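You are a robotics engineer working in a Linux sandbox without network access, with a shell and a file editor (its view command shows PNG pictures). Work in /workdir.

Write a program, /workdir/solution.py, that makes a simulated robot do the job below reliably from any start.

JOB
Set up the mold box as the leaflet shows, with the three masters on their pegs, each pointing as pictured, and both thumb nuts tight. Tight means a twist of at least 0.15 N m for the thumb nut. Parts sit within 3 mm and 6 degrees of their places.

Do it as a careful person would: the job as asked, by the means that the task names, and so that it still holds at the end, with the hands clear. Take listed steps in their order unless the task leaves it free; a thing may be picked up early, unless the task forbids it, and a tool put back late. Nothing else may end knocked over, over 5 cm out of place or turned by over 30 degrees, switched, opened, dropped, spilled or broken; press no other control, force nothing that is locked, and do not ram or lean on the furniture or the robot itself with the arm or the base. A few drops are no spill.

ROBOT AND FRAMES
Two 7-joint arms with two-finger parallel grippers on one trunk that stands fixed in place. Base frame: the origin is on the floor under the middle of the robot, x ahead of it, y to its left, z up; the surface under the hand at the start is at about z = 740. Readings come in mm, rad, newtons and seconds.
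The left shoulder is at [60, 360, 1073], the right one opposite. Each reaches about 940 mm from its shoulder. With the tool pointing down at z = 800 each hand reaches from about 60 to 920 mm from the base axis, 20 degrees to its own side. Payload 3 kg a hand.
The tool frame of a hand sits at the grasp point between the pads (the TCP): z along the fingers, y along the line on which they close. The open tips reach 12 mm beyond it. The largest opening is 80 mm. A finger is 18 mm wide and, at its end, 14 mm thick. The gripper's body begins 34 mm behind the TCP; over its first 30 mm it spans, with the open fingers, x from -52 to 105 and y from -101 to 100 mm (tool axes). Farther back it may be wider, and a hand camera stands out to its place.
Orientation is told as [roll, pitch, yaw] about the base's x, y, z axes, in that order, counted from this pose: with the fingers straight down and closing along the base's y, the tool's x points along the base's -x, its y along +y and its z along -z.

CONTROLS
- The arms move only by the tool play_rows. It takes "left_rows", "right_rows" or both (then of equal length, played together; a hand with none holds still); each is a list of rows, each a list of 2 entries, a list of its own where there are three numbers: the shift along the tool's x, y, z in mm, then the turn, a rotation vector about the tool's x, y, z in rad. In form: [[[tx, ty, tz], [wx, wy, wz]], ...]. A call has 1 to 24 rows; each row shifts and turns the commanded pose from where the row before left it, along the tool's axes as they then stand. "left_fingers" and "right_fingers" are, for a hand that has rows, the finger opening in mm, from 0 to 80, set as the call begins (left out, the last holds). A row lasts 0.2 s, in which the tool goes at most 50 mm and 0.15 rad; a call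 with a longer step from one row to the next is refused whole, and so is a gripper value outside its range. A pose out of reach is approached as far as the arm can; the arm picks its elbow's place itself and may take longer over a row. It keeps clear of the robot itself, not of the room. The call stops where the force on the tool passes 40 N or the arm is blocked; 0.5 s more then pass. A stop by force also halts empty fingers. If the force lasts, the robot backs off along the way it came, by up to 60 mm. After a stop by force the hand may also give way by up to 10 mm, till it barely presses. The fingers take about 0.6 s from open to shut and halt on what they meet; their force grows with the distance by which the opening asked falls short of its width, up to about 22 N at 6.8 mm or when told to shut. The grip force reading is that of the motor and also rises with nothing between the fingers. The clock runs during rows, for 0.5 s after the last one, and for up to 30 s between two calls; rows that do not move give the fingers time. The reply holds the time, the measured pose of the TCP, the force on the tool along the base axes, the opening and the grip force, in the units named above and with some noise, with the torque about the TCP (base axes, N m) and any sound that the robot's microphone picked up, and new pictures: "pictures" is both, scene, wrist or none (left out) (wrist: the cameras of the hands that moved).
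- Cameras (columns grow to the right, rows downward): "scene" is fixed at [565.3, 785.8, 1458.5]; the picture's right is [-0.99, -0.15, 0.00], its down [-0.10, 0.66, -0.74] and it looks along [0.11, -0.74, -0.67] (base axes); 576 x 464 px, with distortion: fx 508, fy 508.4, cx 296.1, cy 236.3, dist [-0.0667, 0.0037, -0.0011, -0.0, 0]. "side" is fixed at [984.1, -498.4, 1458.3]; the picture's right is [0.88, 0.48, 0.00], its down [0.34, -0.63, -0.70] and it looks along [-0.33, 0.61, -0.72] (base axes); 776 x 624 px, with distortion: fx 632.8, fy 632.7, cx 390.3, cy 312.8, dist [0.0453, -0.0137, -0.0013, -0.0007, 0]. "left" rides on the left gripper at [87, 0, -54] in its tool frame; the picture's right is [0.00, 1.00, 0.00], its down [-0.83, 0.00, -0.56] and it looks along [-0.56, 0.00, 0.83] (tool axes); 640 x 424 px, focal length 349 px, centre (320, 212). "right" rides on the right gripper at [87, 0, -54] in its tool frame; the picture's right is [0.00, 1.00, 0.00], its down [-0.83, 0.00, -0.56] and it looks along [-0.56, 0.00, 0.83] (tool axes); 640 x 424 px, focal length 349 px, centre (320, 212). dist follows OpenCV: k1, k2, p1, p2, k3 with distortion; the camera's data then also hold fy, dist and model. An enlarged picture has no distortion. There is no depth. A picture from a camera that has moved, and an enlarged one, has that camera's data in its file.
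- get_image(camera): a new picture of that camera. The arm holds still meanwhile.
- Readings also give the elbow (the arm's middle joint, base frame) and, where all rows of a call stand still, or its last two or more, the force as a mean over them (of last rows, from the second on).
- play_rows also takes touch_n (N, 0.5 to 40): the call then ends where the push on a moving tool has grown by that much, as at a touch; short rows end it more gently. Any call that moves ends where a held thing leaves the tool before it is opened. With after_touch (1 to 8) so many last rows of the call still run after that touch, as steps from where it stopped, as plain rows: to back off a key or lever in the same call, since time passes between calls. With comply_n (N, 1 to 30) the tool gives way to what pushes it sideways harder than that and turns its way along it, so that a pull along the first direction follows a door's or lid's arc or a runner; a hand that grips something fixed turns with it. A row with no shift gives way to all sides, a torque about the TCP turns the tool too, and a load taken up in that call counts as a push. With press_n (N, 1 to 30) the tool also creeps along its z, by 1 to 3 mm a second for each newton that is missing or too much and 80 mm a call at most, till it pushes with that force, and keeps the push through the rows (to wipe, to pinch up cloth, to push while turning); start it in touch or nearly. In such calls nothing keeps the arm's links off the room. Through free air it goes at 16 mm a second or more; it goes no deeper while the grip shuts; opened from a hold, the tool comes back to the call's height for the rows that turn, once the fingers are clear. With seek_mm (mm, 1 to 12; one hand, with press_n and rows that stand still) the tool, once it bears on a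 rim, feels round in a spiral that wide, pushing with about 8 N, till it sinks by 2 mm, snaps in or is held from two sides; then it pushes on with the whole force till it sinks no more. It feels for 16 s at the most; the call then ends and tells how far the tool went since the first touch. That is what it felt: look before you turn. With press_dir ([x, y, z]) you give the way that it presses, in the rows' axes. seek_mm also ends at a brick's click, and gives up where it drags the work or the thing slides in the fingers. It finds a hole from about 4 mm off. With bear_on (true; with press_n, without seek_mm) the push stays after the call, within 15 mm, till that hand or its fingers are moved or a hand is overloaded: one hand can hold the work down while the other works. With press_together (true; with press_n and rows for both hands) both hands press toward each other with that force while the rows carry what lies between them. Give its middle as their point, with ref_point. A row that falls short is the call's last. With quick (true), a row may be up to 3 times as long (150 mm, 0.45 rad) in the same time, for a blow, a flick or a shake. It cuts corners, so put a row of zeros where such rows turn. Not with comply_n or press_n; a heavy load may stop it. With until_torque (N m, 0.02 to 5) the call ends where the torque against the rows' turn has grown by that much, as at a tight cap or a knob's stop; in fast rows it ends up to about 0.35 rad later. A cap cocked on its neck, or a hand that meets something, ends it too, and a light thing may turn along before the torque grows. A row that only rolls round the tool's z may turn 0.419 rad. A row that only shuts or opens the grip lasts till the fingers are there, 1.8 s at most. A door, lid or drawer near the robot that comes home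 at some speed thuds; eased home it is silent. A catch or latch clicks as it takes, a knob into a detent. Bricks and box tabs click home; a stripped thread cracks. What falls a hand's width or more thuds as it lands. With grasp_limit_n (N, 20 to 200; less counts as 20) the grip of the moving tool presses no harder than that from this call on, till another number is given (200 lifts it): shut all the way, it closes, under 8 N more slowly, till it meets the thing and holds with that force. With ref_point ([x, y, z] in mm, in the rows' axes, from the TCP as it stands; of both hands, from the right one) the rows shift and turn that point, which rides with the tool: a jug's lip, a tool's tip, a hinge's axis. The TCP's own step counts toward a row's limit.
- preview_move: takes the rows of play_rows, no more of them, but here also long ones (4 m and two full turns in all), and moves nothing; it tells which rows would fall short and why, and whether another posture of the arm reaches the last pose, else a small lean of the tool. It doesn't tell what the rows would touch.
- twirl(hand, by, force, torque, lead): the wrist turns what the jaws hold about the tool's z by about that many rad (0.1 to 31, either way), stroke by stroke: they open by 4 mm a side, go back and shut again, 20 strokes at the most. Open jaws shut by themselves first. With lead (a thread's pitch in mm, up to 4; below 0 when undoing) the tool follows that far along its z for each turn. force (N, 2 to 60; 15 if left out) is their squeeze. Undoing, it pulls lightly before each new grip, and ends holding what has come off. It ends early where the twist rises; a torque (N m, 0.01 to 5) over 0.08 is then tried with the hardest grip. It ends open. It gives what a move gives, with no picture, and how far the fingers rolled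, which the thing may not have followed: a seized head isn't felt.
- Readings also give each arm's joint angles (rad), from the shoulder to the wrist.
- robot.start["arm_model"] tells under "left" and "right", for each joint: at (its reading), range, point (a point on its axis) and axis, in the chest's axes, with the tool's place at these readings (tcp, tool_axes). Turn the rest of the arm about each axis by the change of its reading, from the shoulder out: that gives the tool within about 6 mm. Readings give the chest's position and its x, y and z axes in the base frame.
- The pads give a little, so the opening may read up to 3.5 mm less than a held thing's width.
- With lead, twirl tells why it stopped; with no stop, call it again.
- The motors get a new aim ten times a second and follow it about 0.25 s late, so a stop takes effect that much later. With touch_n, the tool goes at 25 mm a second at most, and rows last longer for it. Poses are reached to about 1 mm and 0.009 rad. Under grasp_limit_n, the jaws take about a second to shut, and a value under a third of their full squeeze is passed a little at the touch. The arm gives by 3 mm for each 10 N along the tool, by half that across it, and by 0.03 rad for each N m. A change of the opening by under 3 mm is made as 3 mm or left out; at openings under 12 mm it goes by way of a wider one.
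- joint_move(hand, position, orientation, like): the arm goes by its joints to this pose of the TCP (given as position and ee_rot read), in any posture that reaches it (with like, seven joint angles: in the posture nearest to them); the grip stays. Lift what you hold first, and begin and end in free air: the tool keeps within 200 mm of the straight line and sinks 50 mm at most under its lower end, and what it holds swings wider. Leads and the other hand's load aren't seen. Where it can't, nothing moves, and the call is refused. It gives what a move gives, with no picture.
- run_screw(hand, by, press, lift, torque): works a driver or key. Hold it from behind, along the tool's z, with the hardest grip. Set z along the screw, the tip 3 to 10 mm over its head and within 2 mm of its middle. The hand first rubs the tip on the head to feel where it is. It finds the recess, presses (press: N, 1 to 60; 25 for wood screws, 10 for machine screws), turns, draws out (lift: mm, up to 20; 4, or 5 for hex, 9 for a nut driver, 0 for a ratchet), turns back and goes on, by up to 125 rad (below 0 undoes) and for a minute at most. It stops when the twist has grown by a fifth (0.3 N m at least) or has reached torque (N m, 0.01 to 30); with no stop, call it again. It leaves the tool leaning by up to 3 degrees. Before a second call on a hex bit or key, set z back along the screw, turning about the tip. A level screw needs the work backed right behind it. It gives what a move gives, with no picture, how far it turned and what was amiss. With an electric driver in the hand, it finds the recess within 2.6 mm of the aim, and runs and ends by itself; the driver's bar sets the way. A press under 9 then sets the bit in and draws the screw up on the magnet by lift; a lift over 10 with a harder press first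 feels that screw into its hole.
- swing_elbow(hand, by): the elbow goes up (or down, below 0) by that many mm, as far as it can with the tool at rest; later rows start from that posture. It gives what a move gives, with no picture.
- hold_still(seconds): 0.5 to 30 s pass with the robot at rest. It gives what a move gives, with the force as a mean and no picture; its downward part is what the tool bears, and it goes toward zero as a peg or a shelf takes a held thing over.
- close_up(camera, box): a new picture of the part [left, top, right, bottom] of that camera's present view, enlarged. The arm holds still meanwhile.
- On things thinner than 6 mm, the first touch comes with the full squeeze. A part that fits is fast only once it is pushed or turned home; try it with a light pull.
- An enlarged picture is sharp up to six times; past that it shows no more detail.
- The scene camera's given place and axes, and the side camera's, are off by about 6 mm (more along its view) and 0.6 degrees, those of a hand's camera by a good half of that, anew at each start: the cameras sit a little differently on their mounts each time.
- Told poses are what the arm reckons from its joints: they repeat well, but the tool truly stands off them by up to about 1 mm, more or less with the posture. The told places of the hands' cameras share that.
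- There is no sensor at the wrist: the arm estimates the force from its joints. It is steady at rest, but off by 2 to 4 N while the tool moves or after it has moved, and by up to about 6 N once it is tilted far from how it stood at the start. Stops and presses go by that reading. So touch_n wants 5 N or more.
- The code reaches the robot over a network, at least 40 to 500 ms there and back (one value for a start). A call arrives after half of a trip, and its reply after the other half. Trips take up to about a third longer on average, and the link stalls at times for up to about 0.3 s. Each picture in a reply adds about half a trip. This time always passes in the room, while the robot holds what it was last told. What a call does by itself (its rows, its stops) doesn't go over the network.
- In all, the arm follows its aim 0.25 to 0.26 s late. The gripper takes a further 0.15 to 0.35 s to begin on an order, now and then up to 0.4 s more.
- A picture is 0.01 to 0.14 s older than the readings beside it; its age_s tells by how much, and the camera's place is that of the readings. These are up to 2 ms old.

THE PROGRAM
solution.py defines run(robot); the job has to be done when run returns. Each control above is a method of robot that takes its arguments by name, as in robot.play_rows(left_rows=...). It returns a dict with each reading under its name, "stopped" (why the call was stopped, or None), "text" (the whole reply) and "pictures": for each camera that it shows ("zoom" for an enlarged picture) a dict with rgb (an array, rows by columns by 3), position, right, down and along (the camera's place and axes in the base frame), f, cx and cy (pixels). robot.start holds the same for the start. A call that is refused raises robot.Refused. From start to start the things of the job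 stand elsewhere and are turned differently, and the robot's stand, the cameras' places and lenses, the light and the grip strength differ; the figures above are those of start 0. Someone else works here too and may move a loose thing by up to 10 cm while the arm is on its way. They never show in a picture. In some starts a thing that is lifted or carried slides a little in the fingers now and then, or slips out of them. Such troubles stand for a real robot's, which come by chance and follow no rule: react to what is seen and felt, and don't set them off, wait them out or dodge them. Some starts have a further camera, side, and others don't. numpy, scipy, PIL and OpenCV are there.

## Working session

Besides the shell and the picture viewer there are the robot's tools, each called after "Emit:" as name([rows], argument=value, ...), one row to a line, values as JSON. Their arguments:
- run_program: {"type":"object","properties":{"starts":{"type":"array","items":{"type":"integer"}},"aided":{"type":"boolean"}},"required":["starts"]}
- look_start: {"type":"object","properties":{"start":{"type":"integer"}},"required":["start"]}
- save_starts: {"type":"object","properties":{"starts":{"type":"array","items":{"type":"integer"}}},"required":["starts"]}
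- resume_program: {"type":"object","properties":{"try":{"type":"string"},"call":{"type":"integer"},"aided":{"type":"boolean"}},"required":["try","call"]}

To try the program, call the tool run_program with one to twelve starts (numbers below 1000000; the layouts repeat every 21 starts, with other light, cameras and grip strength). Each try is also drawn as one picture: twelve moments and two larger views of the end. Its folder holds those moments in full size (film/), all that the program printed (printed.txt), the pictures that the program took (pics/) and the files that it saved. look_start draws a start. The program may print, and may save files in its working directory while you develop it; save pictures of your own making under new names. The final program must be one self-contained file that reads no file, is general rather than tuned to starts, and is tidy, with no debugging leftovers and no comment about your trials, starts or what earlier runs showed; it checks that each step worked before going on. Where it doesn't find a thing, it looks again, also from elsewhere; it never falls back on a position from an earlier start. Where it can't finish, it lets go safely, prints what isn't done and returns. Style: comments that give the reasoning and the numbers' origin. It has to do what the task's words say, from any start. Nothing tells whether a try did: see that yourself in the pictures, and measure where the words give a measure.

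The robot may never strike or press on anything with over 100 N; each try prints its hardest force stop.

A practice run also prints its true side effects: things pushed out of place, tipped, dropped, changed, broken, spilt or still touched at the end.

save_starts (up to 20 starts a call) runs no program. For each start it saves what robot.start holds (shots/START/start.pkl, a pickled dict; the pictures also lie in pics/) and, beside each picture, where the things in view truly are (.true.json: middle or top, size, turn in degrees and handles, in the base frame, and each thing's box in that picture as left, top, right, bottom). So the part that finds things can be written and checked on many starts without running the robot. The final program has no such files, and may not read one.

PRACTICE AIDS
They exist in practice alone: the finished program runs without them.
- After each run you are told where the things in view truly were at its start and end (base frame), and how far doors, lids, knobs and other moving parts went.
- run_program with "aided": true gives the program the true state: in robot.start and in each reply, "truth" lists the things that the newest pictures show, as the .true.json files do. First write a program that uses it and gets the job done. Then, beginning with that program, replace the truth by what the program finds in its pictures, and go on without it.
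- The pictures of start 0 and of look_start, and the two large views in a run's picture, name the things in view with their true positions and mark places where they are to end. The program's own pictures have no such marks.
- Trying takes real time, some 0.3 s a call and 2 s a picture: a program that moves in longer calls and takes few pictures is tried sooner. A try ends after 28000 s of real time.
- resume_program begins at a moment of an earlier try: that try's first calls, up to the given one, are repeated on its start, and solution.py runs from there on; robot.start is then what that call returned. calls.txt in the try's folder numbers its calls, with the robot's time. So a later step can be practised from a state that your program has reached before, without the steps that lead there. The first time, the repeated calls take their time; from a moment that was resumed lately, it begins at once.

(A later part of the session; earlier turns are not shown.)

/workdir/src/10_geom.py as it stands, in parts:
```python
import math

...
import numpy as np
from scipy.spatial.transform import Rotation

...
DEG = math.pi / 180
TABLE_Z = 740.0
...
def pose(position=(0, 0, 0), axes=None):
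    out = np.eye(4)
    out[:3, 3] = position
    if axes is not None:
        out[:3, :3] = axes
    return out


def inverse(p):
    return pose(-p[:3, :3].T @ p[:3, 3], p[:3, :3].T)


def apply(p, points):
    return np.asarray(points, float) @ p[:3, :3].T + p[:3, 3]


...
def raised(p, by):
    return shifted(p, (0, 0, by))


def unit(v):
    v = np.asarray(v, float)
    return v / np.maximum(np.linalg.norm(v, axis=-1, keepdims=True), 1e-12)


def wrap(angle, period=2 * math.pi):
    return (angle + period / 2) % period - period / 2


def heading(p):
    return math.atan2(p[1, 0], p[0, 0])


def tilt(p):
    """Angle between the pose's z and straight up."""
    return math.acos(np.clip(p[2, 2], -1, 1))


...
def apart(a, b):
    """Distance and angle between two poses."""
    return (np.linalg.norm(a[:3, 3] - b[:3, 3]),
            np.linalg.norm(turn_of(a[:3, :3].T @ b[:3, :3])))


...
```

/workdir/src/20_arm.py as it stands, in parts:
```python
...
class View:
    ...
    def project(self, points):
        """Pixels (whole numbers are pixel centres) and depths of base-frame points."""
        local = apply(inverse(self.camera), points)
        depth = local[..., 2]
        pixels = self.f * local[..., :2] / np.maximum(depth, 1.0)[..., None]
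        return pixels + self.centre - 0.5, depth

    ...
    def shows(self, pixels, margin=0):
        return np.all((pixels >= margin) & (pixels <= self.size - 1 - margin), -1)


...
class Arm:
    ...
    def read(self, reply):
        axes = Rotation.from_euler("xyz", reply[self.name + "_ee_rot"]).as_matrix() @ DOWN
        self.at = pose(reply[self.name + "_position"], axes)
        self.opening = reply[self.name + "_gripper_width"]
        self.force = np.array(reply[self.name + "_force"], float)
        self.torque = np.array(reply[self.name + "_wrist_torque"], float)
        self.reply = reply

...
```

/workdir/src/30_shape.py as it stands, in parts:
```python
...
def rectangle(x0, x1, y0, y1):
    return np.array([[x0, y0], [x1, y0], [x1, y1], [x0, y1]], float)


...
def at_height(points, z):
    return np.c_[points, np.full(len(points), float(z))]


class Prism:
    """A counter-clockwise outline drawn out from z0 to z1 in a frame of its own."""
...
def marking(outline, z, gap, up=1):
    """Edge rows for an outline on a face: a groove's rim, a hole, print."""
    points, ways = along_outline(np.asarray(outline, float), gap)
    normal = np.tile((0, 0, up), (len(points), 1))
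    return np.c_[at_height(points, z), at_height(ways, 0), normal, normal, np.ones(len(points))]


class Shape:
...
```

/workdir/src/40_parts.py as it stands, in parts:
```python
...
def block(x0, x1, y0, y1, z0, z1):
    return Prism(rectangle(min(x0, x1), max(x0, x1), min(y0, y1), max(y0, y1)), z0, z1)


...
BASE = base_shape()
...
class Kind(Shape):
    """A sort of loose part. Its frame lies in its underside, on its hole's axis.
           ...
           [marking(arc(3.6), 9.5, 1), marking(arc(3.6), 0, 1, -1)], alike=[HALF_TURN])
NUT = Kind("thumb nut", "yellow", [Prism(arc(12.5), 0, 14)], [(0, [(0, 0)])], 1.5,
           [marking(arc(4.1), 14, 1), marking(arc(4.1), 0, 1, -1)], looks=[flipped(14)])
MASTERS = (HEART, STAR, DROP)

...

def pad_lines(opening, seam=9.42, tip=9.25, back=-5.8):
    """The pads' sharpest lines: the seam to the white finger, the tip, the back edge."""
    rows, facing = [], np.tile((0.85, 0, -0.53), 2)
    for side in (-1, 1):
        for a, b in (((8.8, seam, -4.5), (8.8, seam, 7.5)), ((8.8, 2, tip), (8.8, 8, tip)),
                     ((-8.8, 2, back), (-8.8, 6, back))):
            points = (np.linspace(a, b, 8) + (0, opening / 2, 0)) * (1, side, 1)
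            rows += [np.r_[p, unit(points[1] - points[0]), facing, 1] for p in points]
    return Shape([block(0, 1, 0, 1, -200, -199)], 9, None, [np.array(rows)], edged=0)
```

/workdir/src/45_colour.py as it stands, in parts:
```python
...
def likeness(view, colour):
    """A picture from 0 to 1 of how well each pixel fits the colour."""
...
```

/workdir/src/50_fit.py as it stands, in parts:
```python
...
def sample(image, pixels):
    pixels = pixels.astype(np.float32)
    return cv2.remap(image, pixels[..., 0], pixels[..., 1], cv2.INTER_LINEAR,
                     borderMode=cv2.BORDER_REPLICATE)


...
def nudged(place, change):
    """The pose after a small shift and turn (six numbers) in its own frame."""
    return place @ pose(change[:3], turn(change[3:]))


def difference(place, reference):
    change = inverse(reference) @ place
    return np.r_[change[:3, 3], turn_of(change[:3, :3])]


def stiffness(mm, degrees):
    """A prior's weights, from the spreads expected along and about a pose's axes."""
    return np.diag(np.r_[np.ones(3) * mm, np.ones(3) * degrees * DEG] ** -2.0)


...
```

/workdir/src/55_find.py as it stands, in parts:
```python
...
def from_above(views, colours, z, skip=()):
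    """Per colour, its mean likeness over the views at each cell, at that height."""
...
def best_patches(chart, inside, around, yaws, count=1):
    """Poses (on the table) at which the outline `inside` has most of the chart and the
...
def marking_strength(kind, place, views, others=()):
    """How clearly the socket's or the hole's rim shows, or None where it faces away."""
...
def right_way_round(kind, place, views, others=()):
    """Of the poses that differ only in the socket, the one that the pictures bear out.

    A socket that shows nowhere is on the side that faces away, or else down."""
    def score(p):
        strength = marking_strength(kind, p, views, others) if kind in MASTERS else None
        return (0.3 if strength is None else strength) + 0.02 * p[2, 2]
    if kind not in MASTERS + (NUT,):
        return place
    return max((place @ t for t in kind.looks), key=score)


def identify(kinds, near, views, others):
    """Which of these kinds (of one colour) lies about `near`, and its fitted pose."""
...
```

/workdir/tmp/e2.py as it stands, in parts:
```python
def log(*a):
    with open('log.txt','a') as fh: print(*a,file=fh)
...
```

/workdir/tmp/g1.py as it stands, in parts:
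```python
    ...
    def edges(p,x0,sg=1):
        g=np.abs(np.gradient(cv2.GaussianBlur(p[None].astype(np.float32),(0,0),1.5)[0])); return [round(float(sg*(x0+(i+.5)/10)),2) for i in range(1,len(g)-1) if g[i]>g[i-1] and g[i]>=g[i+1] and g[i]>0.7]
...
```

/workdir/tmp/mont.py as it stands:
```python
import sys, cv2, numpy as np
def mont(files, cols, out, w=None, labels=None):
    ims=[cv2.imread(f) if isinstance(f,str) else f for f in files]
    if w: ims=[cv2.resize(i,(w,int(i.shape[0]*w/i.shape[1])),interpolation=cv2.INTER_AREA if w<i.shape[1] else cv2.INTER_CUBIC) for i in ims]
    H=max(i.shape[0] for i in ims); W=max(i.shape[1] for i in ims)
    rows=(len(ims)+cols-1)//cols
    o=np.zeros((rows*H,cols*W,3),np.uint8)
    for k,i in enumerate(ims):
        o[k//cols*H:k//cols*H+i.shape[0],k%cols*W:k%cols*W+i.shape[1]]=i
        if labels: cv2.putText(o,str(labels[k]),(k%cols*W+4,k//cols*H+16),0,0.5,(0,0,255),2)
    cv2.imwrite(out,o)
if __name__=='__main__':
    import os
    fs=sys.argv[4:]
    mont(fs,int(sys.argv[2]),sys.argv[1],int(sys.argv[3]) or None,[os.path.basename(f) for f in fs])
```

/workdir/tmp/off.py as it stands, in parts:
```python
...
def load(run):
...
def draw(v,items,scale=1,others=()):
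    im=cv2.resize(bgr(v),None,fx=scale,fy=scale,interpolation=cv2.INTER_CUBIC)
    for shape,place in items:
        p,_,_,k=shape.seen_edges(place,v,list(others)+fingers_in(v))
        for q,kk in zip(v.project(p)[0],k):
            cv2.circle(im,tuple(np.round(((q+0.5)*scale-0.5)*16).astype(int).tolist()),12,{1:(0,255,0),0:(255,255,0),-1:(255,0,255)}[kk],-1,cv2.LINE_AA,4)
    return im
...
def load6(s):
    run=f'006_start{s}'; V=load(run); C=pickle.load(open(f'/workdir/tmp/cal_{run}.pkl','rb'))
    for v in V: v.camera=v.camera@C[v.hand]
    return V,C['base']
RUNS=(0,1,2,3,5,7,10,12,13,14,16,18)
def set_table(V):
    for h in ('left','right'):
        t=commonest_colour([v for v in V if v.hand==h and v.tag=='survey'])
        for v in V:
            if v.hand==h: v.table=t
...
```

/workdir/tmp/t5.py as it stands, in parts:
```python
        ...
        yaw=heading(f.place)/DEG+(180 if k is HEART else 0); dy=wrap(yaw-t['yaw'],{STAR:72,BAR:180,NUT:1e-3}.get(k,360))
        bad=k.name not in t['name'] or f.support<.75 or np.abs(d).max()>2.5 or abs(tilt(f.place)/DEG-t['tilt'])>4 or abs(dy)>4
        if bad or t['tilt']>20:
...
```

View /workdir/tmp/m1.png

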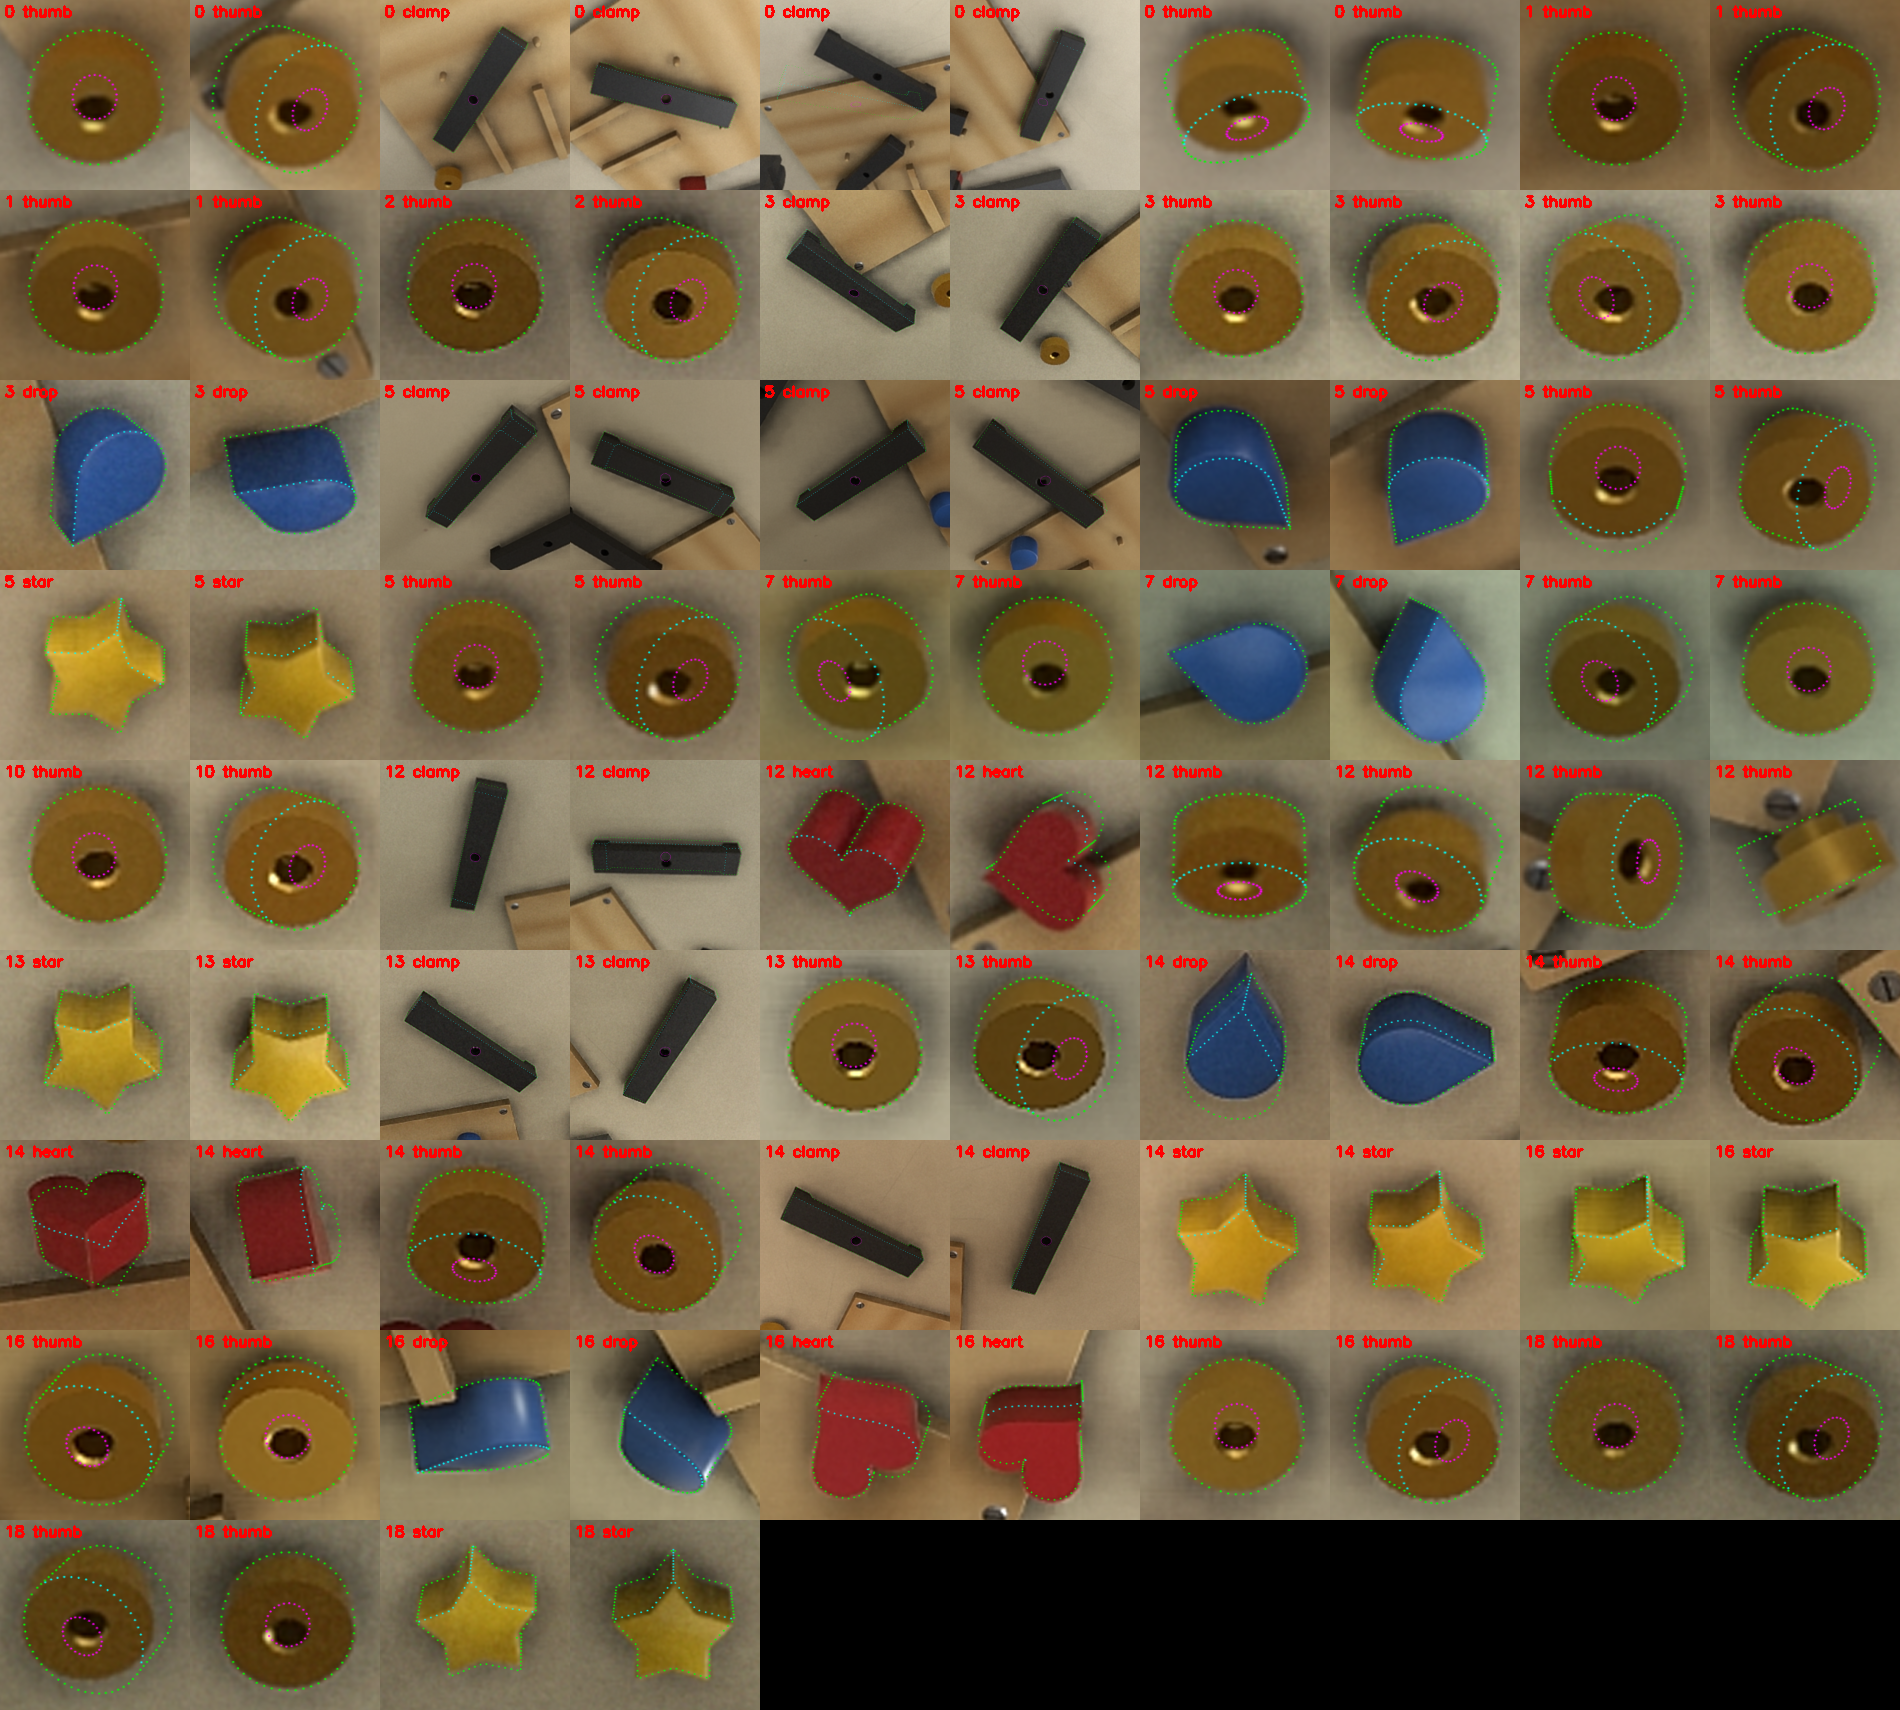

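```bash
cd /workdir; cat > src/60_scene.py <<'E'
# ---------------------------------------------------------------------------
# What is known of the table
# ---------------------------------------------------------------------------

FLAT = stiffness((8, 8, 0.01), (0.01, 0.01, 4))  # a thing that stands on a known level


def find_base(views):
    """The base's pose from scratch; the orange triangle tells its front from its back."""
    chart = from_above(views, ["dark"], BASE_TOP)[0]
    results = [fit(BASE, raised(place, BASE_TOP - TABLE_Z), views, FLAT, (10, 6, 4))
               for place in best_patches(chart, rectangle(-102, 102, -68, 68),
                                         rectangle(-118, 118, -84, 84), np.arange(0, 180, 4) * DEG, 3)]
    place = max(results, key=lambda result: result.support).place
    spots = at_height(TRIANGLE.mean(0) + np.mgrid[-8:9, -8:9].reshape(2, -1).T, 0)

    def orange(p):
        return sum(sample(likeness(v, "orange"), v.project(apply(p, spots))[0][None]).sum()
                   for v in views if v.shows(v.project(apply(p, spots))[0]).all())
    return max((place, place @ HALF_TURN), key=orange)


def calibrate(arms, views, base):
    """Finds how the hand cameras truly sit, and with that the base's pose.

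    The pads, always in view, fix where a camera is. The base, flat and the same
    from every side, fixes how it is turned. The views are corrected in place.
    """
    def corrected(view, x):
        k = 6 * [arm.name for arm in arms].index(view.hand)
        return nudged(view.camera, x[k:k + 6])

    def residuals(x, sightings):
        # The brief gives the mounts as off by some 4 mm and 0.35 degrees.
        out = [x[:12] / np.tile([4, 4, 4, 0.35 * DEG, 0.35 * DEG, 0.35 * DEG], 2)]
        for view, place, root, is_base in sightings:
            true = nudged(base, (x[12], x[13], 0, 0, 0, x[14])) if is_base else view.tool
            out.append(root @ difference(true, corrected(view, x) @ inverse(view.camera) @ place))
        return np.concatenate(out)

    for reaches in ((8, 5, 3, 1.5, 0.8), (2, 1, 0.6)):
        sightings = []
        for view in views:
            # Beside the edges' noise: the told tool pose errs by 0.5 mm and 0.1 degrees.
            seen = [(fit(BASE, base, [view], stiffness(10, 1), reaches), 150, 0.5, True)]
            bare = copy.copy(view)
            bare.opening = None
            seen.append((fit(pad_lines(view.opening), view.tool, [bare], stiffness(5, 0.02), reaches),
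                         30, 0.4, False))
            for result, least, spread, is_base in seen:
                if result.support > 0.7 and result.count > least:
                    scatter = np.linalg.inv(result.weights + 1e-6 * np.eye(6)) + np.linalg.inv(
                        stiffness(spread, 0.1 if is_base else 5))
                    sightings.append((view, result.place, np.linalg.cholesky(np.linalg.inv(scatter)).T, is_base))
        x = least_squares(residuals, np.zeros(15), args=(sightings,), loss="soft_l1",
                          x_scale=[1, 1, 1, .005, .005, .005] * 2 + [1, 1, .005]).x
        base = nudged(base, (x[12], x[13], 0, 0, 0, x[14]))
        for view in views:
            view.camera = corrected(view, x)
        for k, arm in enumerate(arms):
            arm.mount = nudged(arm.mount, x[6 * k:6 * k + 6])
        DEBUG.append((x, [(s[0].hand, s[3]) for s in sightings], residuals(x, sightings)))
    return base


E
sed -i 's/^import math$/import copy\nimport math/; s/^from scipy.spatial.transform import Rotation/from scipy.optimize import least_squares\nfrom scipy.spatial.transform import Rotation/' src/10_geom.py
cat > tmp/t6.py <<'E'
exec(open('/workdir/tmp/off.py').read())
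import time
DEBUG=[]
class A: pass
for s in RUNS:
    out=[]
    for tags in (('survey',),('survey','close')):
        V=load(f'006_start{s}'); set_table(V); arms=[]
        for h in ('left','right'):
            a=A(); a.name=h; v=[v for v in V if v.hand==h][0]; a.mount=inverse(v.tool)@v.camera; a.told=a.mount.copy(); arms.append(a)
        t0=time.time(); B=find_base([v for v in V if v.tag=='survey']); t1=time.time()
        B=calibrate(arms,[v for v in V if v.tag in tags],B)
        t=[t for v in V for t in (getattr(v,'all',None) or []) if t['name']=='mold base'][0]
        x,S,r=DEBUG[-1]
        print(s,(B[:2,3]-t['centre'][:2]).round(1),round(wrap(heading(B)/DEG-t['yaw'],360),1),[sum(1 for q in S if q==(h,b)) for h in('left','right') for b in (True,False)],np.sqrt(np.mean(r**2)).round(2),
          *[(difference(a.mount,a.told)*[1,1,1,57,57,57]).round(2) for a in arms],f'{t1-t0:.1f} {time.time()-t1:.1f}')
        if len(tags)==2: pickle.dump({'left':inverse(arms[0].told)@arms[0].mount,'right':inverse(arms[1].told)@arms[1].mount,'base':B},open(f'/workdir/tmp/cal_006_start{s}.pkl','wb'))
E
time python3 tmp/t6.py
```

```text
0 [2.7 0.4] 0.0 [4, 4, 4, 4] 0.74 [ 0.49 -0.85 -1.67 -0.46 -0.26  0.01] [-0.9  -5.04 -5.02 -0.09  0.17 -0.18] 1.1 1.2
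0 [0.9 0.1] -0.1 [10, 10, 10, 12] 1.12 [ 0.59 -0.45 -1.9  -0.24 -0.3   0.07] [-0.74 -4.46 -5.24  0.23  0.14 -0.12] 0.8 3.3
1 [ 2.2 -1.1] 0.3 [4, 4, 3, 4] 0.85 [ 1.81  2.35 -3.1  -0.37 -0.1  -0.38] [ 1.46  1.47 -6.35 -0.2  -0.42 -0.03] 0.8 0.7
1 [-0.1  0.1] 0.3 [4, 6, 10, 16] 1.18 [ 1.68  2.9  -3.39 -0.02  0.03 -0.28] [ 1.08  1.99 -6.57  0.1  -0.23 -0.08] 0.8 1.9
2 [4.9 0.8] -0.1 [4, 4, 2, 3] 1.22 [ 5.9   2.75  1.34 -0.47 -0.24 -0.05] [ 0.57 -0.58 -0.36  0.17 -0.27  0.03] 0.7 0.8
2 [ 0.  -0.4] -0.1 [10, 10, 5, 12] 1.01 [ 3.65  1.55 -2.65 -0.12 -0.12 -0.06] [ 0.11 -1.4   1.34  0.51 -0.11 -0.03] 0.7 1.9
3 [0.8 0.1] -0.2 [4, 4, 3, 4] 0.75 [-1.4  -3.09  3.41 -0.32  0.32  0.26] [-1.29 -0.23  0.3  -0.57 -0.07 -0.13] 0.8 0.8
3 [0.2 1.4] -0.3 [4, 4, 10, 18] 1.14 [-1.42 -3.    3.33 -0.26  0.46  0.36] [-1.38  0.07  0.23 -0.37  0.07 -0.05] 0.8 1.8
5 [3.  0.6] 0.3 [4, 4, 4, 3] 0.93 [ 1.01 -2.12 -0.68 -0.41 -0.08  0.02] [-3.46  5.84  3.43 -0.24  0.16 -0.27] 0.8 0.8
5 [0.5 0.9] 0.3 [10, 10, 6, 12] 1.0 [ 0.96 -1.61 -0.94 -0.11 -0.06 -0.  ] [-0.63  4.4  -0.47 -0.14 -0.15 -0.26] 0.8 2.0
7 [2.5 0.3] -0.3 [4, 4, 4, 4] 0.73 [-2.22 -0.45 -2.75 -0.2   0.25 -0.1 ] [-0.8  -0.39  0.65  0.03 -0.05 -0.17] 0.8 0.9
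7 [1.4 0.6] -0.2 [6, 6, 12, 16] 0.96 [-2.18 -0.24 -2.91 -0.05  0.25 -0.12] [-0.82 -0.07  0.43  0.22 -0.01 -0.11] 0.8 2.1
10 [1.7 0.1] 0.2 [2, 4, 2, 4] 0.55 [-1.94  3.2  -1.88 -0.08 -0.02  0.1 ] [-1.23  4.53 -2.55 -0.09  0.06 -0.07] 0.8 0.7
10 [0.6 0.2] 0.1 [2, 6, 5, 16] 0.83 [-1.78  3.39 -1.99  0.04 -0.05  0.22] [-1.13  4.88 -2.67  0.13  0.05 -0.02] 0.7 1.7
12 [ 1.3 -2.1] 0.2 [4, 4, 2, 4] 0.67 [ 4.38 -0.5  -2.8  -0.35  0.41  0.33] [-2.13  0.42 -3.76 -0.21  0.09  0.14] 0.8 0.8
12 [ 0.3 -0.4] 0.2 [11, 12, 3, 10] 0.72 [ 4.05 -0.31 -2.83 -0.24  0.63  0.32] [-1.64  0.41 -3.77 -0.24 -0.32  0.02] 0.8 2.0
13 [ 4.6 -0.9] -0.6 [4, 4, 4, 4] 0.81 [ 0.27  1.39 -4.64  0.08 -0.45 -0.31] [ 1.87  2.24  0.52 -0.54 -0.4   0.01] 0.8 0.8
13 [ 3.5 -1.4] -0.8 [6, 5, 11, 16] 1.3 [ 0.57  1.44 -4.88  0.14 -0.53 -0.17] [ 2.1   2.6   0.3  -0.31 -0.48  0.15] 0.8 2.1
14 [-0.8  1. ] -0.4 [2, 4, 1, 0] 0.52 [0.87 1.25 3.7  0.21 0.26 0.52] [ 2.2  -0.48  2.13 -0.   -0.1  -0.55] 0.6 0.5
14 [-1.2  1.4] -0.4 [3, 10, 1, 3] 0.68 [0.75 1.37 3.62 0.3  0.32 0.51] [-3.31 -7.37 -5.91 -0.63 -0.08 -0.01] 0.7 1.0
16 [0.8 0.9] -0.2 [4, 4, 2, 4] 0.55 [ 0.42 -2.2  -0.14 -0.01  0.1   0.13] [ 0.04  2.19 -8.86  0.14 -0.27 -0.21] 0.7 0.7
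16 [0.8 0.1] -0.2 [5, 8, 7, 14] 0.79 [ 0.6  -2.26 -0.11 -0.02 -0.03  0.06] [ 0.04  1.94 -8.75  0.02 -0.31 -0.27] 0.7 1.8
18 [ 2.8 -0.6] 0.4 [4, 4, 4, 4] 0.78 [-0.74  0.17 -4.22 -0.28  0.16  0.28] [ 1.14 -0.14 -0.34 -0.14 -0.77  0.39] 0.9 0.9
18 [1.3 0.3] 0.4 [4, 4, 10, 18] 1.22 [-0.74  0.49 -4.45 -0.07  0.22  0.29] [ 0.93  0.24 -0.45  0.09 -0.64  0.38] 0.9 2.1
real	0m58.629s
user	0m58.642s
sys	0m0.640s
```

```bash
cd /workdir; cat > tmp/t7.py <<'E'
exec(open('/workdir/tmp/off.py').read())
import itertools
ims=[];lab=[]
for s in RUNS:
  V=load(f'006_start{s}')
  for h in ('left','right'):
    W=[v for v in V if v.hand==h and v.tag=='survey']; op=W[0].opening
    for v in W: v.camera=inverse(v.tool)@v.camera; v.opening=None
    sh=pad_lines(op)
    F=[fit(sh,pose(d),W,stiffness(5,.02),(3,1.5,.8,.5)) for d in itertools.product((-5,0,5),repeat=3)]
    F.sort(key=lambda f:-f.support); G=[]
    for f in F:
        if all(apart(f.place,g.place)[0]>.5 for g in G): G.append(f)
    print(s,h,op,*[f'{g.place[:3,3].round(2)} {g.support:.2f} x{sum(apart(f.place,g.place)[0]<.5 for f in F)}' for g in G[:3]])
    if (s,h) in ((2,'left'),(5,'right'),(14,'right'),(0,'left')):
        im=draw(W[0],[(sh,G[0].place)],5); ims.append((np.clip(im[5*295:5*415,5*60:5*220]/255.,0,1)**.55*255).astype(np.uint8)); lab.append(f'{s}{h}')
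mont(ims,4,'tmp/m1.png',w=480,labels=lab)
E
time python3 tmp/t7.py
```

```text
0 left 80.0 [-1.24  0.04  1.61] 1.00 x2 [ 5.93  0.06 -4.26] 0.75 x2 [ 2.55 -2.3  -1.58] 0.74 x1
0 right 80.0 [-6.92  0.31  1.44] 1.00 x1 [-2.92  2.62 -1.48] 0.98 x2 [ 0.89  0.17 -4.28] 0.90 x3
1 left 80.1 [ 0.58 -1.92  4.35] 1.00 x2 [4.3  0.54 1.14] 0.81 x2 [ 4.16 -4.18  2.04] 0.78 x2
1 right 80.1 [-2.14 -0.74  6.36] 1.00 x2 [-2.88 -1.25  6.86] 0.85 x1 [ 1.71 -3.1   3.03] 0.80 x1
2 left 80.0 [-0.06 -3.48  3.19] 1.00 x2 [-0.54 -3.84  3.5 ] 0.86 x1 [ 3.4  -1.    1.06] 0.81 x3
2 right 80.0 [-0.85  0.01 -2.69] 1.00 x2 [ 6.21 -0.09 -7.88] 0.98 x1 [ 4.39  3.28 -6.59] 0.90 x1
3 left 80.0 [-0.36  1.25 -4.15] 1.00 x1 [ 3.47  3.61 -7.19] 0.96 x2 [ 3.34 -1.11 -6.85] 0.95 x1
3 right 80.0 [0.5  1.2  0.43] 1.00 x1 [-0.25  0.7   0.9 ] 0.89 x1 [ 4.2  -1.23 -2.51] 0.79 x2
5 left 80.1 [-1.84 -0.85  0.07] 1.00 x4 [-3.77 -2.16  1.26] 0.88 x1 [ 5.4  -0.66 -5.57] 0.78 x1
5 right 80.1 [3.54 0.65 3.09] 1.00 x3 [7.08 2.94 0.02] 0.74 x1 [6.97 2.93 0.78] 0.70 x1
7 left 80.0 [ 1.72  3.91 -0.01] 0.96 x2 [-2.82  1.01  2.96] 0.91 x1 [-3.45  2.89  3.37] 0.88 x1
7 right 80.0 [ 0.03  0.64 -0.82] 0.99 x3 [ 7.18  0.5  -6.31] 0.95 x1 [ 3.67  2.92 -2.55] 0.72 x1
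10 left 80.0 [1.68 2.11 3.45] 1.00 x1 [0.47 3.01 4.3 ] 0.88 x1 [5.31 4.38 0.33] 0.84 x1
10 right 80.0 [2.41 1.01 4.76] 1.00 x3 [-0.07  2.79  6.5 ] 0.80 x1 [6.   3.27 1.48] 0.77 x2
12 left 80.0 [-1.67 -4.89  2.77] 0.88 x3 [ 2.21 -2.21  0.02] 0.78 x2 [ 5.59 -4.37 -2.97] 0.66 x2
12 right 80.0 [-1.56  2.23  3.69] 1.00 x1 [-2.84  3.14  4.5 ] 0.91 x1 [-3.27  1.13  4.82] 0.87 x1
13 left 80.1 [-5.2   2.73  6.76] 1.00 x1 [-1.47  0.27  4.07] 0.88 x2 [-1.5   4.86  4.57] 0.83 x1
13 right 80.1 [ 2.59 -1.11  1.65] 1.00 x3 [ 6.   -3.45 -0.52] 0.90 x1 [ 0.41 -2.68  3.11] 0.89 x2
14 left 79.9 [ 2.93 -0.82 -2.71] 0.99 x2 [ 6.31 -3.05 -5.17] 0.77 x1 [ 2.84  4.14 -2.64] 0.72 x1
14 right 79.9 [ 2.49 -3.38 -6.42] 1.00 x1 [ 5.94 -0.96 -9.01] 1.00 x1 [ 6.09 -5.58 -9.08] 0.98 x1
16 left 79.9 [ 1.8  -2.69 -4.03] 1.00 x2 [-1.88 -0.45 -1.22] 1.00 x3 [ 1.65 -2.71 -3.17] 0.79 x1
16 right 79.9 [-3.32  0.25  8.29] 1.00 x1 [ 0.4  -2.17  5.61] 0.85 x2 [3.99 0.1  1.96] 0.75 x2
18 left 80.1 [-1.94  0.8   3.97] 1.00 x4 [1.75 3.16 1.18] 0.89 x1 [1.89 3.17 0.63] 0.83 x1
18 right 80.1 [-0.2   0.6   0.38] 0.99 x1 [ 3.32 -1.78 -1.91] 0.93 x2 [-1.16 -0.06  1.  ] 0.92 x1
real	0m19.234s
user	0m19.042s
sys	0m0.400s
```

View /workdir/tmp/m1.png

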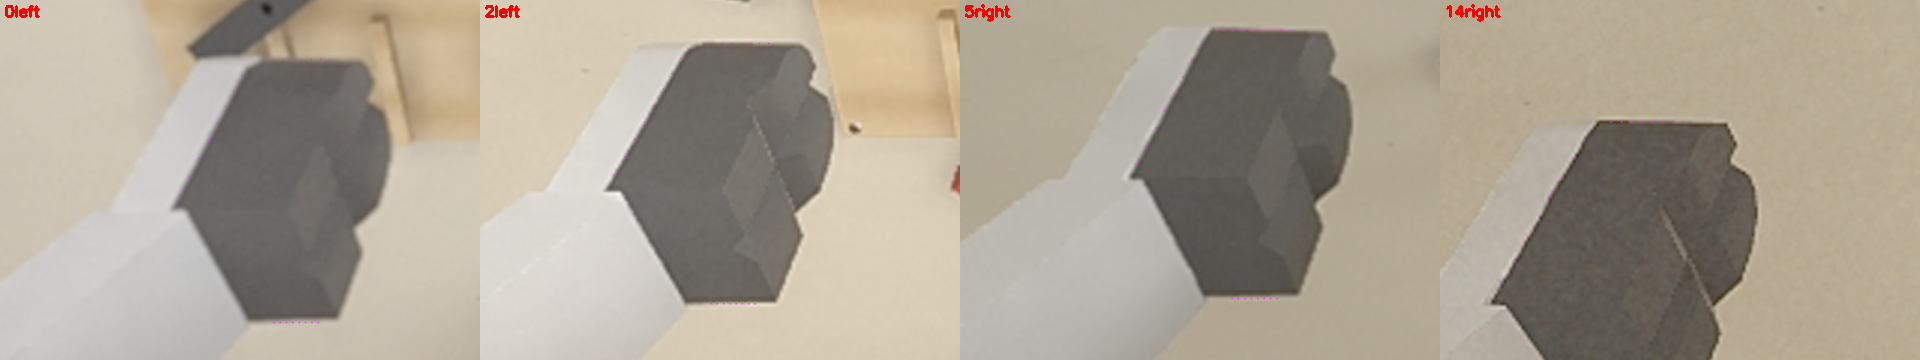

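```bash
cd /workdir; python3 - <<'E'
s=open('src/40_parts.py').read()
i=s.index('def pad_lines')
s=s[:i]+'''def pad_lines(opening):
    """The black pads' sharpest lines: the seam to the white finger, the tip, the back edge.

    Returns them as a shape, and for each of its points the way into the black.
    """
    rows, inward, facing = [], [], np.tile((0.85, 0, -0.53), 2)
    for side in (-1, 1):
        for a, b, way in (((8.8, 9.42, -4.5), (8.8, 9.42, 7.5), (0, -side, 0)),
                          ((8.8, 2, 9.25), (8.8, 8, 9.25), (0, 0, -1)),
                          ((-8.8, 2, -5.7), (-8.8, 6, -5.7), (0, 0, 1))):
            points = (np.linspace(a, b, 8) + (0, opening / 2, 0)) * (1, side, 1)
            rows += [np.r_[p, unit(points[1] - points[0]), facing, 1] for p in points]
            inward += [way] * 8
    return Shape([block(0, 1, 0, 1, -200, -199)], 9, None, [np.array(rows)], edged=0), np.array(inward)


'''
open('src/40_parts.py','w').write(s)
s=open('src/60_scene.py').read()
i=s.index('def calibrate')
s=s[:i]+'''def find_pads(views):
    """Where one hand's pictures show its own pads, as a fitted pose in its tool frame."""
    view = copy.copy(views[0])
    view.rgb = np.median([v.rgb for v in views], 0)
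    view.camera, view.opening = inverse(view.tool) @ view.camera, None
    lines, inward = pad_lines(views[0].opening)
    shifts = np.mgrid[-12:13, -12:13, -12:13].reshape(3, -1).T
    light = np.log(view.rgb.mean(2) + 5)
    outer, inner = (sample(light, view.project(shifts[:, None] + lines.edges[:, :3] + k * inward)[0])
                    for k in (-0.8, 0.8))
    start = pose(shifts[np.argmax(np.sum(outer - inner, 1))])
    return fit(lines, start, [view], stiffness(3, 0.02), (1.2, 0.8, 0.5))


def calibrate(arms, views, base):
    """Finds how the hand cameras truly sit, and with that the base's pose.

    The pads, always in view, fix where a camera is. The base, flat and the same
    from every side, fixes how it is turned. The views are corrected in place.
    """
    names = [arm.name for arm in arms]

    def sighting(name, camera, result, true, mm, degrees):
        scatter = np.linalg.inv(result.weights + 1e-6 * np.eye(6)) + np.linalg.inv(stiffness(mm, degrees))
        return (6 * names.index(name), camera, inverse(camera) @ result.place, true,
                np.linalg.cholesky(np.linalg.inv(scatter)).T)

    def residuals(x, sightings):
        # The brief gives the mounts as off by some 4 mm and 0.35 degrees.
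        out = [x[:12] / np.tile([4, 4, 4, 0.35 * DEG, 0.35 * DEG, 0.35 * DEG], 2)]
        for k, camera, seen, true, root in sightings:
            true = nudged(base, (x[12], x[13], 0, 0, 0, x[14])) if true is None else true
            out.append(root @ difference(true, nudged(camera, x[k:k + 6]) @ seen))
        return np.concatenate(out)

    for reaches in ((10, 6, 3, 1.5, 0.8), (2, 1, 0.6)):
        sightings = []
        for arm in arms:
            own = [view for view in views if view.hand == arm.name]
            pads = find_pads(own)
            if pads.support > 0.6:
                sightings.append(sighting(arm.name, arm.mount, pads, np.eye(4), 0.1, 5))
            for view in own:
                result = fit(BASE, base, [view], stiffness(10, 1), reaches)
                if result.support > 0.7 and result.count > 150:
                    # Beside the edges' noise, the told tool pose errs by some 0.7 mm.
                    sightings.append(sighting(arm.name, view.camera, result, None, 0.7, 0.15))
        x = least_squares(residuals, np.zeros(15), args=(sightings,), loss="soft_l1",
                          x_scale=[1, 1, 1, .005, .005, .005] * 2 + [1, 1, .005]).x
        base = nudged(base, (x[12], x[13], 0, 0, 0, x[14]))
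        for k, arm in enumerate(arms):
            arm.mount = nudged(arm.mount, x[6 * k:6 * k + 6])
        for view in views:
            view.camera = view.tool @ arms[names.index(view.hand)].mount
        DEBUG.append((x, [(names[s[0]//6], s[3] is None) for s in sightings], residuals(x, sightings)))
    return base


'''
open('src/60_scene.py','w').write(s)
E
time python3 tmp/t6.py
```

```text
0 [3.2 0.4] 0.0 [4, 1, 4, 1] 0.8 [ 0.45 -1.   -1.55 -0.51 -0.25  0.  ] [-0.85 -5.15 -4.89 -0.14  0.16 -0.18] 1.2 2.0
0 [ 1.3 -0. ] -0.1 [10, 1, 10, 1] 1.19 [ 0.57 -0.62 -1.8  -0.31 -0.3   0.07] [-0.78 -4.51 -5.14  0.22  0.12 -0.1 ] 0.9 2.4
1 [ 2.2 -0.8] 0.3 [4, 1, 3, 1] 0.97 [ 1.75  2.31 -2.99 -0.36 -0.07 -0.36] [ 1.4   1.44 -6.26 -0.19 -0.38 -0.03] 0.8 1.0
1 [-0.   0.3] 0.3 [4, 1, 10, 1] 1.55 [ 1.66  2.87 -3.27 -0.03  0.05 -0.26] [ 0.97  1.97 -6.56  0.11 -0.21 -0.07] 0.7 1.9
2 [1.7 0.5] -0.1 [4, 1, 2, 1] 0.6 [ 3.43  1.13 -2.34 -0.36  0.01 -0.05] [-0.1  -1.75  1.51  0.29 -0.02 -0.01] 1.0 1.1
2 [ 0.1 -0.5] -0.1 [10, 1, 5, 1] 1.01 [ 3.62  1.55 -2.62 -0.1  -0.13 -0.06] [-0.06 -1.35  1.33  0.53 -0.11  0.03] 0.8 1.9
3 [0.8 0. ] -0.2 [4, 1, 3, 1] 0.79 [-1.16 -3.13  3.44 -0.32  0.28  0.25] [-1.2  -0.24  0.4  -0.55 -0.09 -0.13] 0.9 1.2
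3 [0.4 1.4] -0.3 [4, 1, 10, 1] 1.49 [-0.88 -3.08  3.38 -0.28  0.4   0.34] [-1.36  0.04  0.3  -0.38  0.06 -0.04] 0.8 2.0
5 [2.7 1.4] 0.3 [4, 1, 4, 1] 0.8 [ 0.84 -2.14 -0.67 -0.39  0.01 -0.  ] [-0.53  4.03 -0.24 -0.37 -0.18 -0.21] 0.8 1.1
5 [0.6 1.1] 0.3 [10, 1, 6, 1] 1.17 [ 0.88 -1.66 -0.88 -0.11 -0.03 -0.03] [-0.69  4.34 -0.4  -0.17 -0.14 -0.27] 0.8 2.1
7 [2.9 0.5] -0.3 [4, 1, 4, 1] 0.79 [-2.3  -0.56 -2.6  -0.24  0.28 -0.1 ] [-0.75 -0.46  0.77 -0.01 -0.04 -0.16] 0.8 1.2
7 [1.6 0.7] -0.3 [6, 1, 12, 1] 1.18 [-2.19 -0.29 -2.82 -0.07  0.26 -0.11] [-0.93 -0.03  0.38  0.23  0.   -0.09] 0.9 2.2
10 [1.6 0.1] 0.2 [2, 1, 2, 1] 0.69 [-1.94  3.21 -1.8  -0.05 -0.03  0.1 ] [-1.24  4.55 -2.48 -0.06  0.07 -0.09] 0.8 0.9
10 [0.9 0.2] 0.0 [2, 1, 5, 1] 1.21 [-1.76  3.29 -1.86 -0.   -0.06  0.23] [-1.08  4.84 -2.63  0.12  0.03  0.01] 0.8 1.5
12 [2.  0.3] 0.2 [4, 1, 2, 1] 0.75 [ 3.91 -0.63 -2.68 -0.42  0.73  0.38] [-1.7  -0.02 -3.52 -0.47 -0.29 -0.  ] 1.1 1.6
12 [ 0.3 -0.3] 0.3 [11, 1, 3, 1] 0.97 [ 3.99 -0.34 -2.78 -0.24  0.66  0.3 ] [-1.69  0.28 -3.65 -0.3  -0.33 -0.05] 0.9 1.9
13 [ 2.8 -0.5] -0.4 [4, 1, 4, 1] 0.7 [-3.03 -0.39 -8.47  0.06  0.03 -0.28] [ 1.52  2.39  0.45 -0.41 -0.28 -0.1 ] 0.8 1.2
13 [ 2.3 -1. ] -0.5 [6, 1, 11, 1] 1.33 [-2.86 -0.26 -8.55  0.13 -0.06 -0.27] [ 1.57  2.61  0.3  -0.27 -0.37 -0.06] 0.8 2.2
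14 [-0.5  1.5] -0.4 [2, 1, 1, 1] 0.55 [0.8  1.15 3.84 0.17 0.31 0.53] [ 2.61 -1.56  6.63  0.    0.17 -0.42] 0.8 0.8
14 [-1.1  1.7] -0.4 [3, 1, 1, 1] 0.62 [0.73 1.36 3.73 0.3  0.35 0.52] [ 2.44 -1.54  6.63  0.03  0.23 -0.48] 0.6 1.4
16 [0.7 1. ] -0.2 [4, 1, 2, 1] 0.65 [ 0.38 -2.24 -0.02  0.    0.11  0.13] [ 0.    2.17 -8.78  0.15 -0.26 -0.22] 0.7 1.0
16 [0.8 0. ] -0.2 [5, 1, 7, 1] 0.82 [ 0.58 -2.27 -0.01 -0.01 -0.03  0.04] [-0.1   1.92 -8.69  0.01 -0.26 -0.3 ] 0.8 1.7
18 [ 3.  -0.6] 0.4 [4, 1, 4, 1] 0.78 [-0.87  0.12 -4.1  -0.28  0.18  0.25] [ 1.15 -0.21 -0.23 -0.17 -0.77  0.37] 0.8 1.1
18 [1.4 0.2] 0.4 [4, 1, 10, 1] 1.57 [-0.89  0.47 -4.28 -0.08  0.22  0.26] [ 0.85  0.2  -0.4   0.07 -0.65  0.36] 0.8 2.0
real	1m4.351s
user	1m3.872s
sys	0m1.740s
```

```bash
cd /workdir; cat > tmp/t7.py <<'E'
exec(open('/workdir/tmp/off.py').read())
def nut(rc,hc,h=14,R=12.5): return Kind("thumb nut","yellow",[Prism(arc(R),hc,h),Prism(arc(rc,count=24),0,hc)],[],1,[marking(arc(4.1),h,1)])
ims=[]
V,B=load6(12); set_table(V); C=[v for v in V if v.tag=='close' and v.truth['tilt']==51]; t=C[0].truth; print(t)
for rc in (6,7,8):
  for hc in (4,5,6):
    k,f=identify([nut(rc,hc)],np.array(t['centre']),C,[]); print(rc,hc,round(f.support,2),round(tilt(f.place)/DEG),apply(f.place,k.middle),end=' | ')
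  print()
k,f=identify([nut(7,5)],np.array(t['centre']),C,[])
def crop(v,k,P,n=400,d=True):
    c=apply(P,k.middle); p=v.project(c)[0].astype(int); r=int(k.radius*v.f/v.project(c)[1]*1.1); im=draw(v,[(k,P)] if d else [],8); im=cv2.copyMakeBorder(im,800,800,800,800,0)
    return cv2.resize(im[800+8*(p[1]-r):800+8*(p[1]+r),800+8*(p[0]-r):800+8*(p[0]+r)],(n,n),interpolation=cv2.INTER_AREA)
for v in C: ims.append(crop(v,k,f.place))
V,B=load6(0); set_table(V); C=[v for v in V if v.tag=='close' and v.truth['centre'][0]==879]
k,f=identify([nut(7,5)],np.array(C[0].truth['centre']),C,[]); print(f.support,f.place[:3,3],tilt(f.place)/DEG)
for v in C: ims.append(crop(v,k,f.place))
mont(ims,4,'tmp/m1.png')
E
python3 tmp/t7.py
```

```text
{'name': 'thumb nut', 'centre': [812.0, 64.0, 750.0], 'size': [25.0, 25.0, 14.0], 'yaw': -159.0, 'tilt': 51, 'foot_top_z': [733.0, 767.0]}
6 4 0.75 53 [812.407  63.478 749.695] | 6 5 0.75 52 [812.417  63.154 749.313] | 6 6 0.76 52 [812.518  62.437 748.172] | 
7 4 0.76 53 [812.428  63.508 749.735] | 7 5 0.77 52 [812.417  63.208 749.34 ] | 7 6 0.75 53 [812.245  62.336 748.19 ] | 
8 4 0.74 53 [812.407  63.618 749.959] | 8 5 0.76 51 [812.284  63.41  749.683] | 8 6 0.71 54 [812.319  62.194 748.122] | 
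0.988266 [879.045  81.162 739.507] 0.9942614094198117
```

View /workdir/tmp/m1.png

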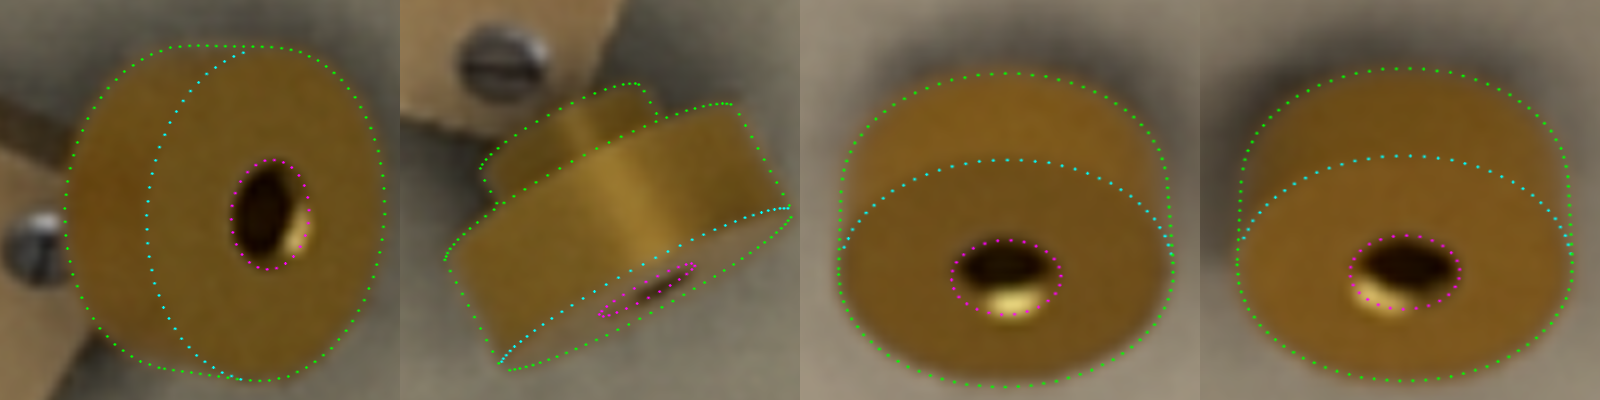

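```bash
cd /workdir; python3 - <<'E'
s=open('src/40_parts.py').read()
i=s.index('NUT = Kind'); j=s.index('MASTERS =')
s=s[:i]+'''NUT = Kind("thumb nut", "yellow", [Prism(arc(12.5), 5, 14), Prism(arc(7, count=20), 0, 5)],
           [(0, [(0, 0)])], 1.5, [marking(arc(4.1), 14, 1), marking(arc(4.1), 0, 1, -1)])
'''+s[j:]
open('src/40_parts.py','w').write(s)
s=open('src/55_find.py').read()
s=s.replace('''        strength = marking_strength(kind, p, views, others) if kind in MASTERS else None
''','''        strength = marking_strength(kind, p, views, others)
''').replace('''    if kind not in MASTERS + (NUT,):
        return place
    return max((place @ t for t in kind.looks), key=score)''','''    return max((place @ t for t in kind.looks), key=score) if kind in MASTERS else place''')
open('src/55_find.py','w').write(s)
E
sed -i 's/np.abs(d).max()>2.5/np.abs(d).max()>3/; s/if bad or t\[.tilt.\]>20:/if bad:/' tmp/t5.py; time python3 tmp/t5.py
```

```text
0 clamp bar clamp bar sup 0.70 n 277 [ 0.7 -1.   0.3] yaw -0.0 tilt 17.5/18 0.2s BAD
0 clamp bar clamp bar sup 0.38 n 280 [ -4.9 -18.   31.3] yaw 5.4 tilt 18.5/5 0.2s BAD
5 clamp bar clamp bar sup 0.71 n 280 [-0.3 -0.4  0.1] yaw 0.2 tilt 0.7/0 0.2s BAD
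5 clamp bar clamp bar sup 0.74 n 281 [ 0.  -0.2  0.8] yaw 0.2 tilt 5.4/5 0.2s BAD
7 clamp bar clamp bar sup 0.72 n 280 [ 0.2 -0.8  0.2] yaw 0.5 tilt 1.2/0 0.2s BAD
14 heart master heart sup 0.87 n 154 [ 0.7  0.5 -0. ] yaw 179.1 tilt 88.8/90 0.2s BAD
18 star master star sup 0.86 n 175 [ 0.4 -3.2 -0.7] yaw -0.1 tilt 1.9/0 0.3s BAD
real	0m22.331s
user	0m22.032s
sys	0m0.688s
```

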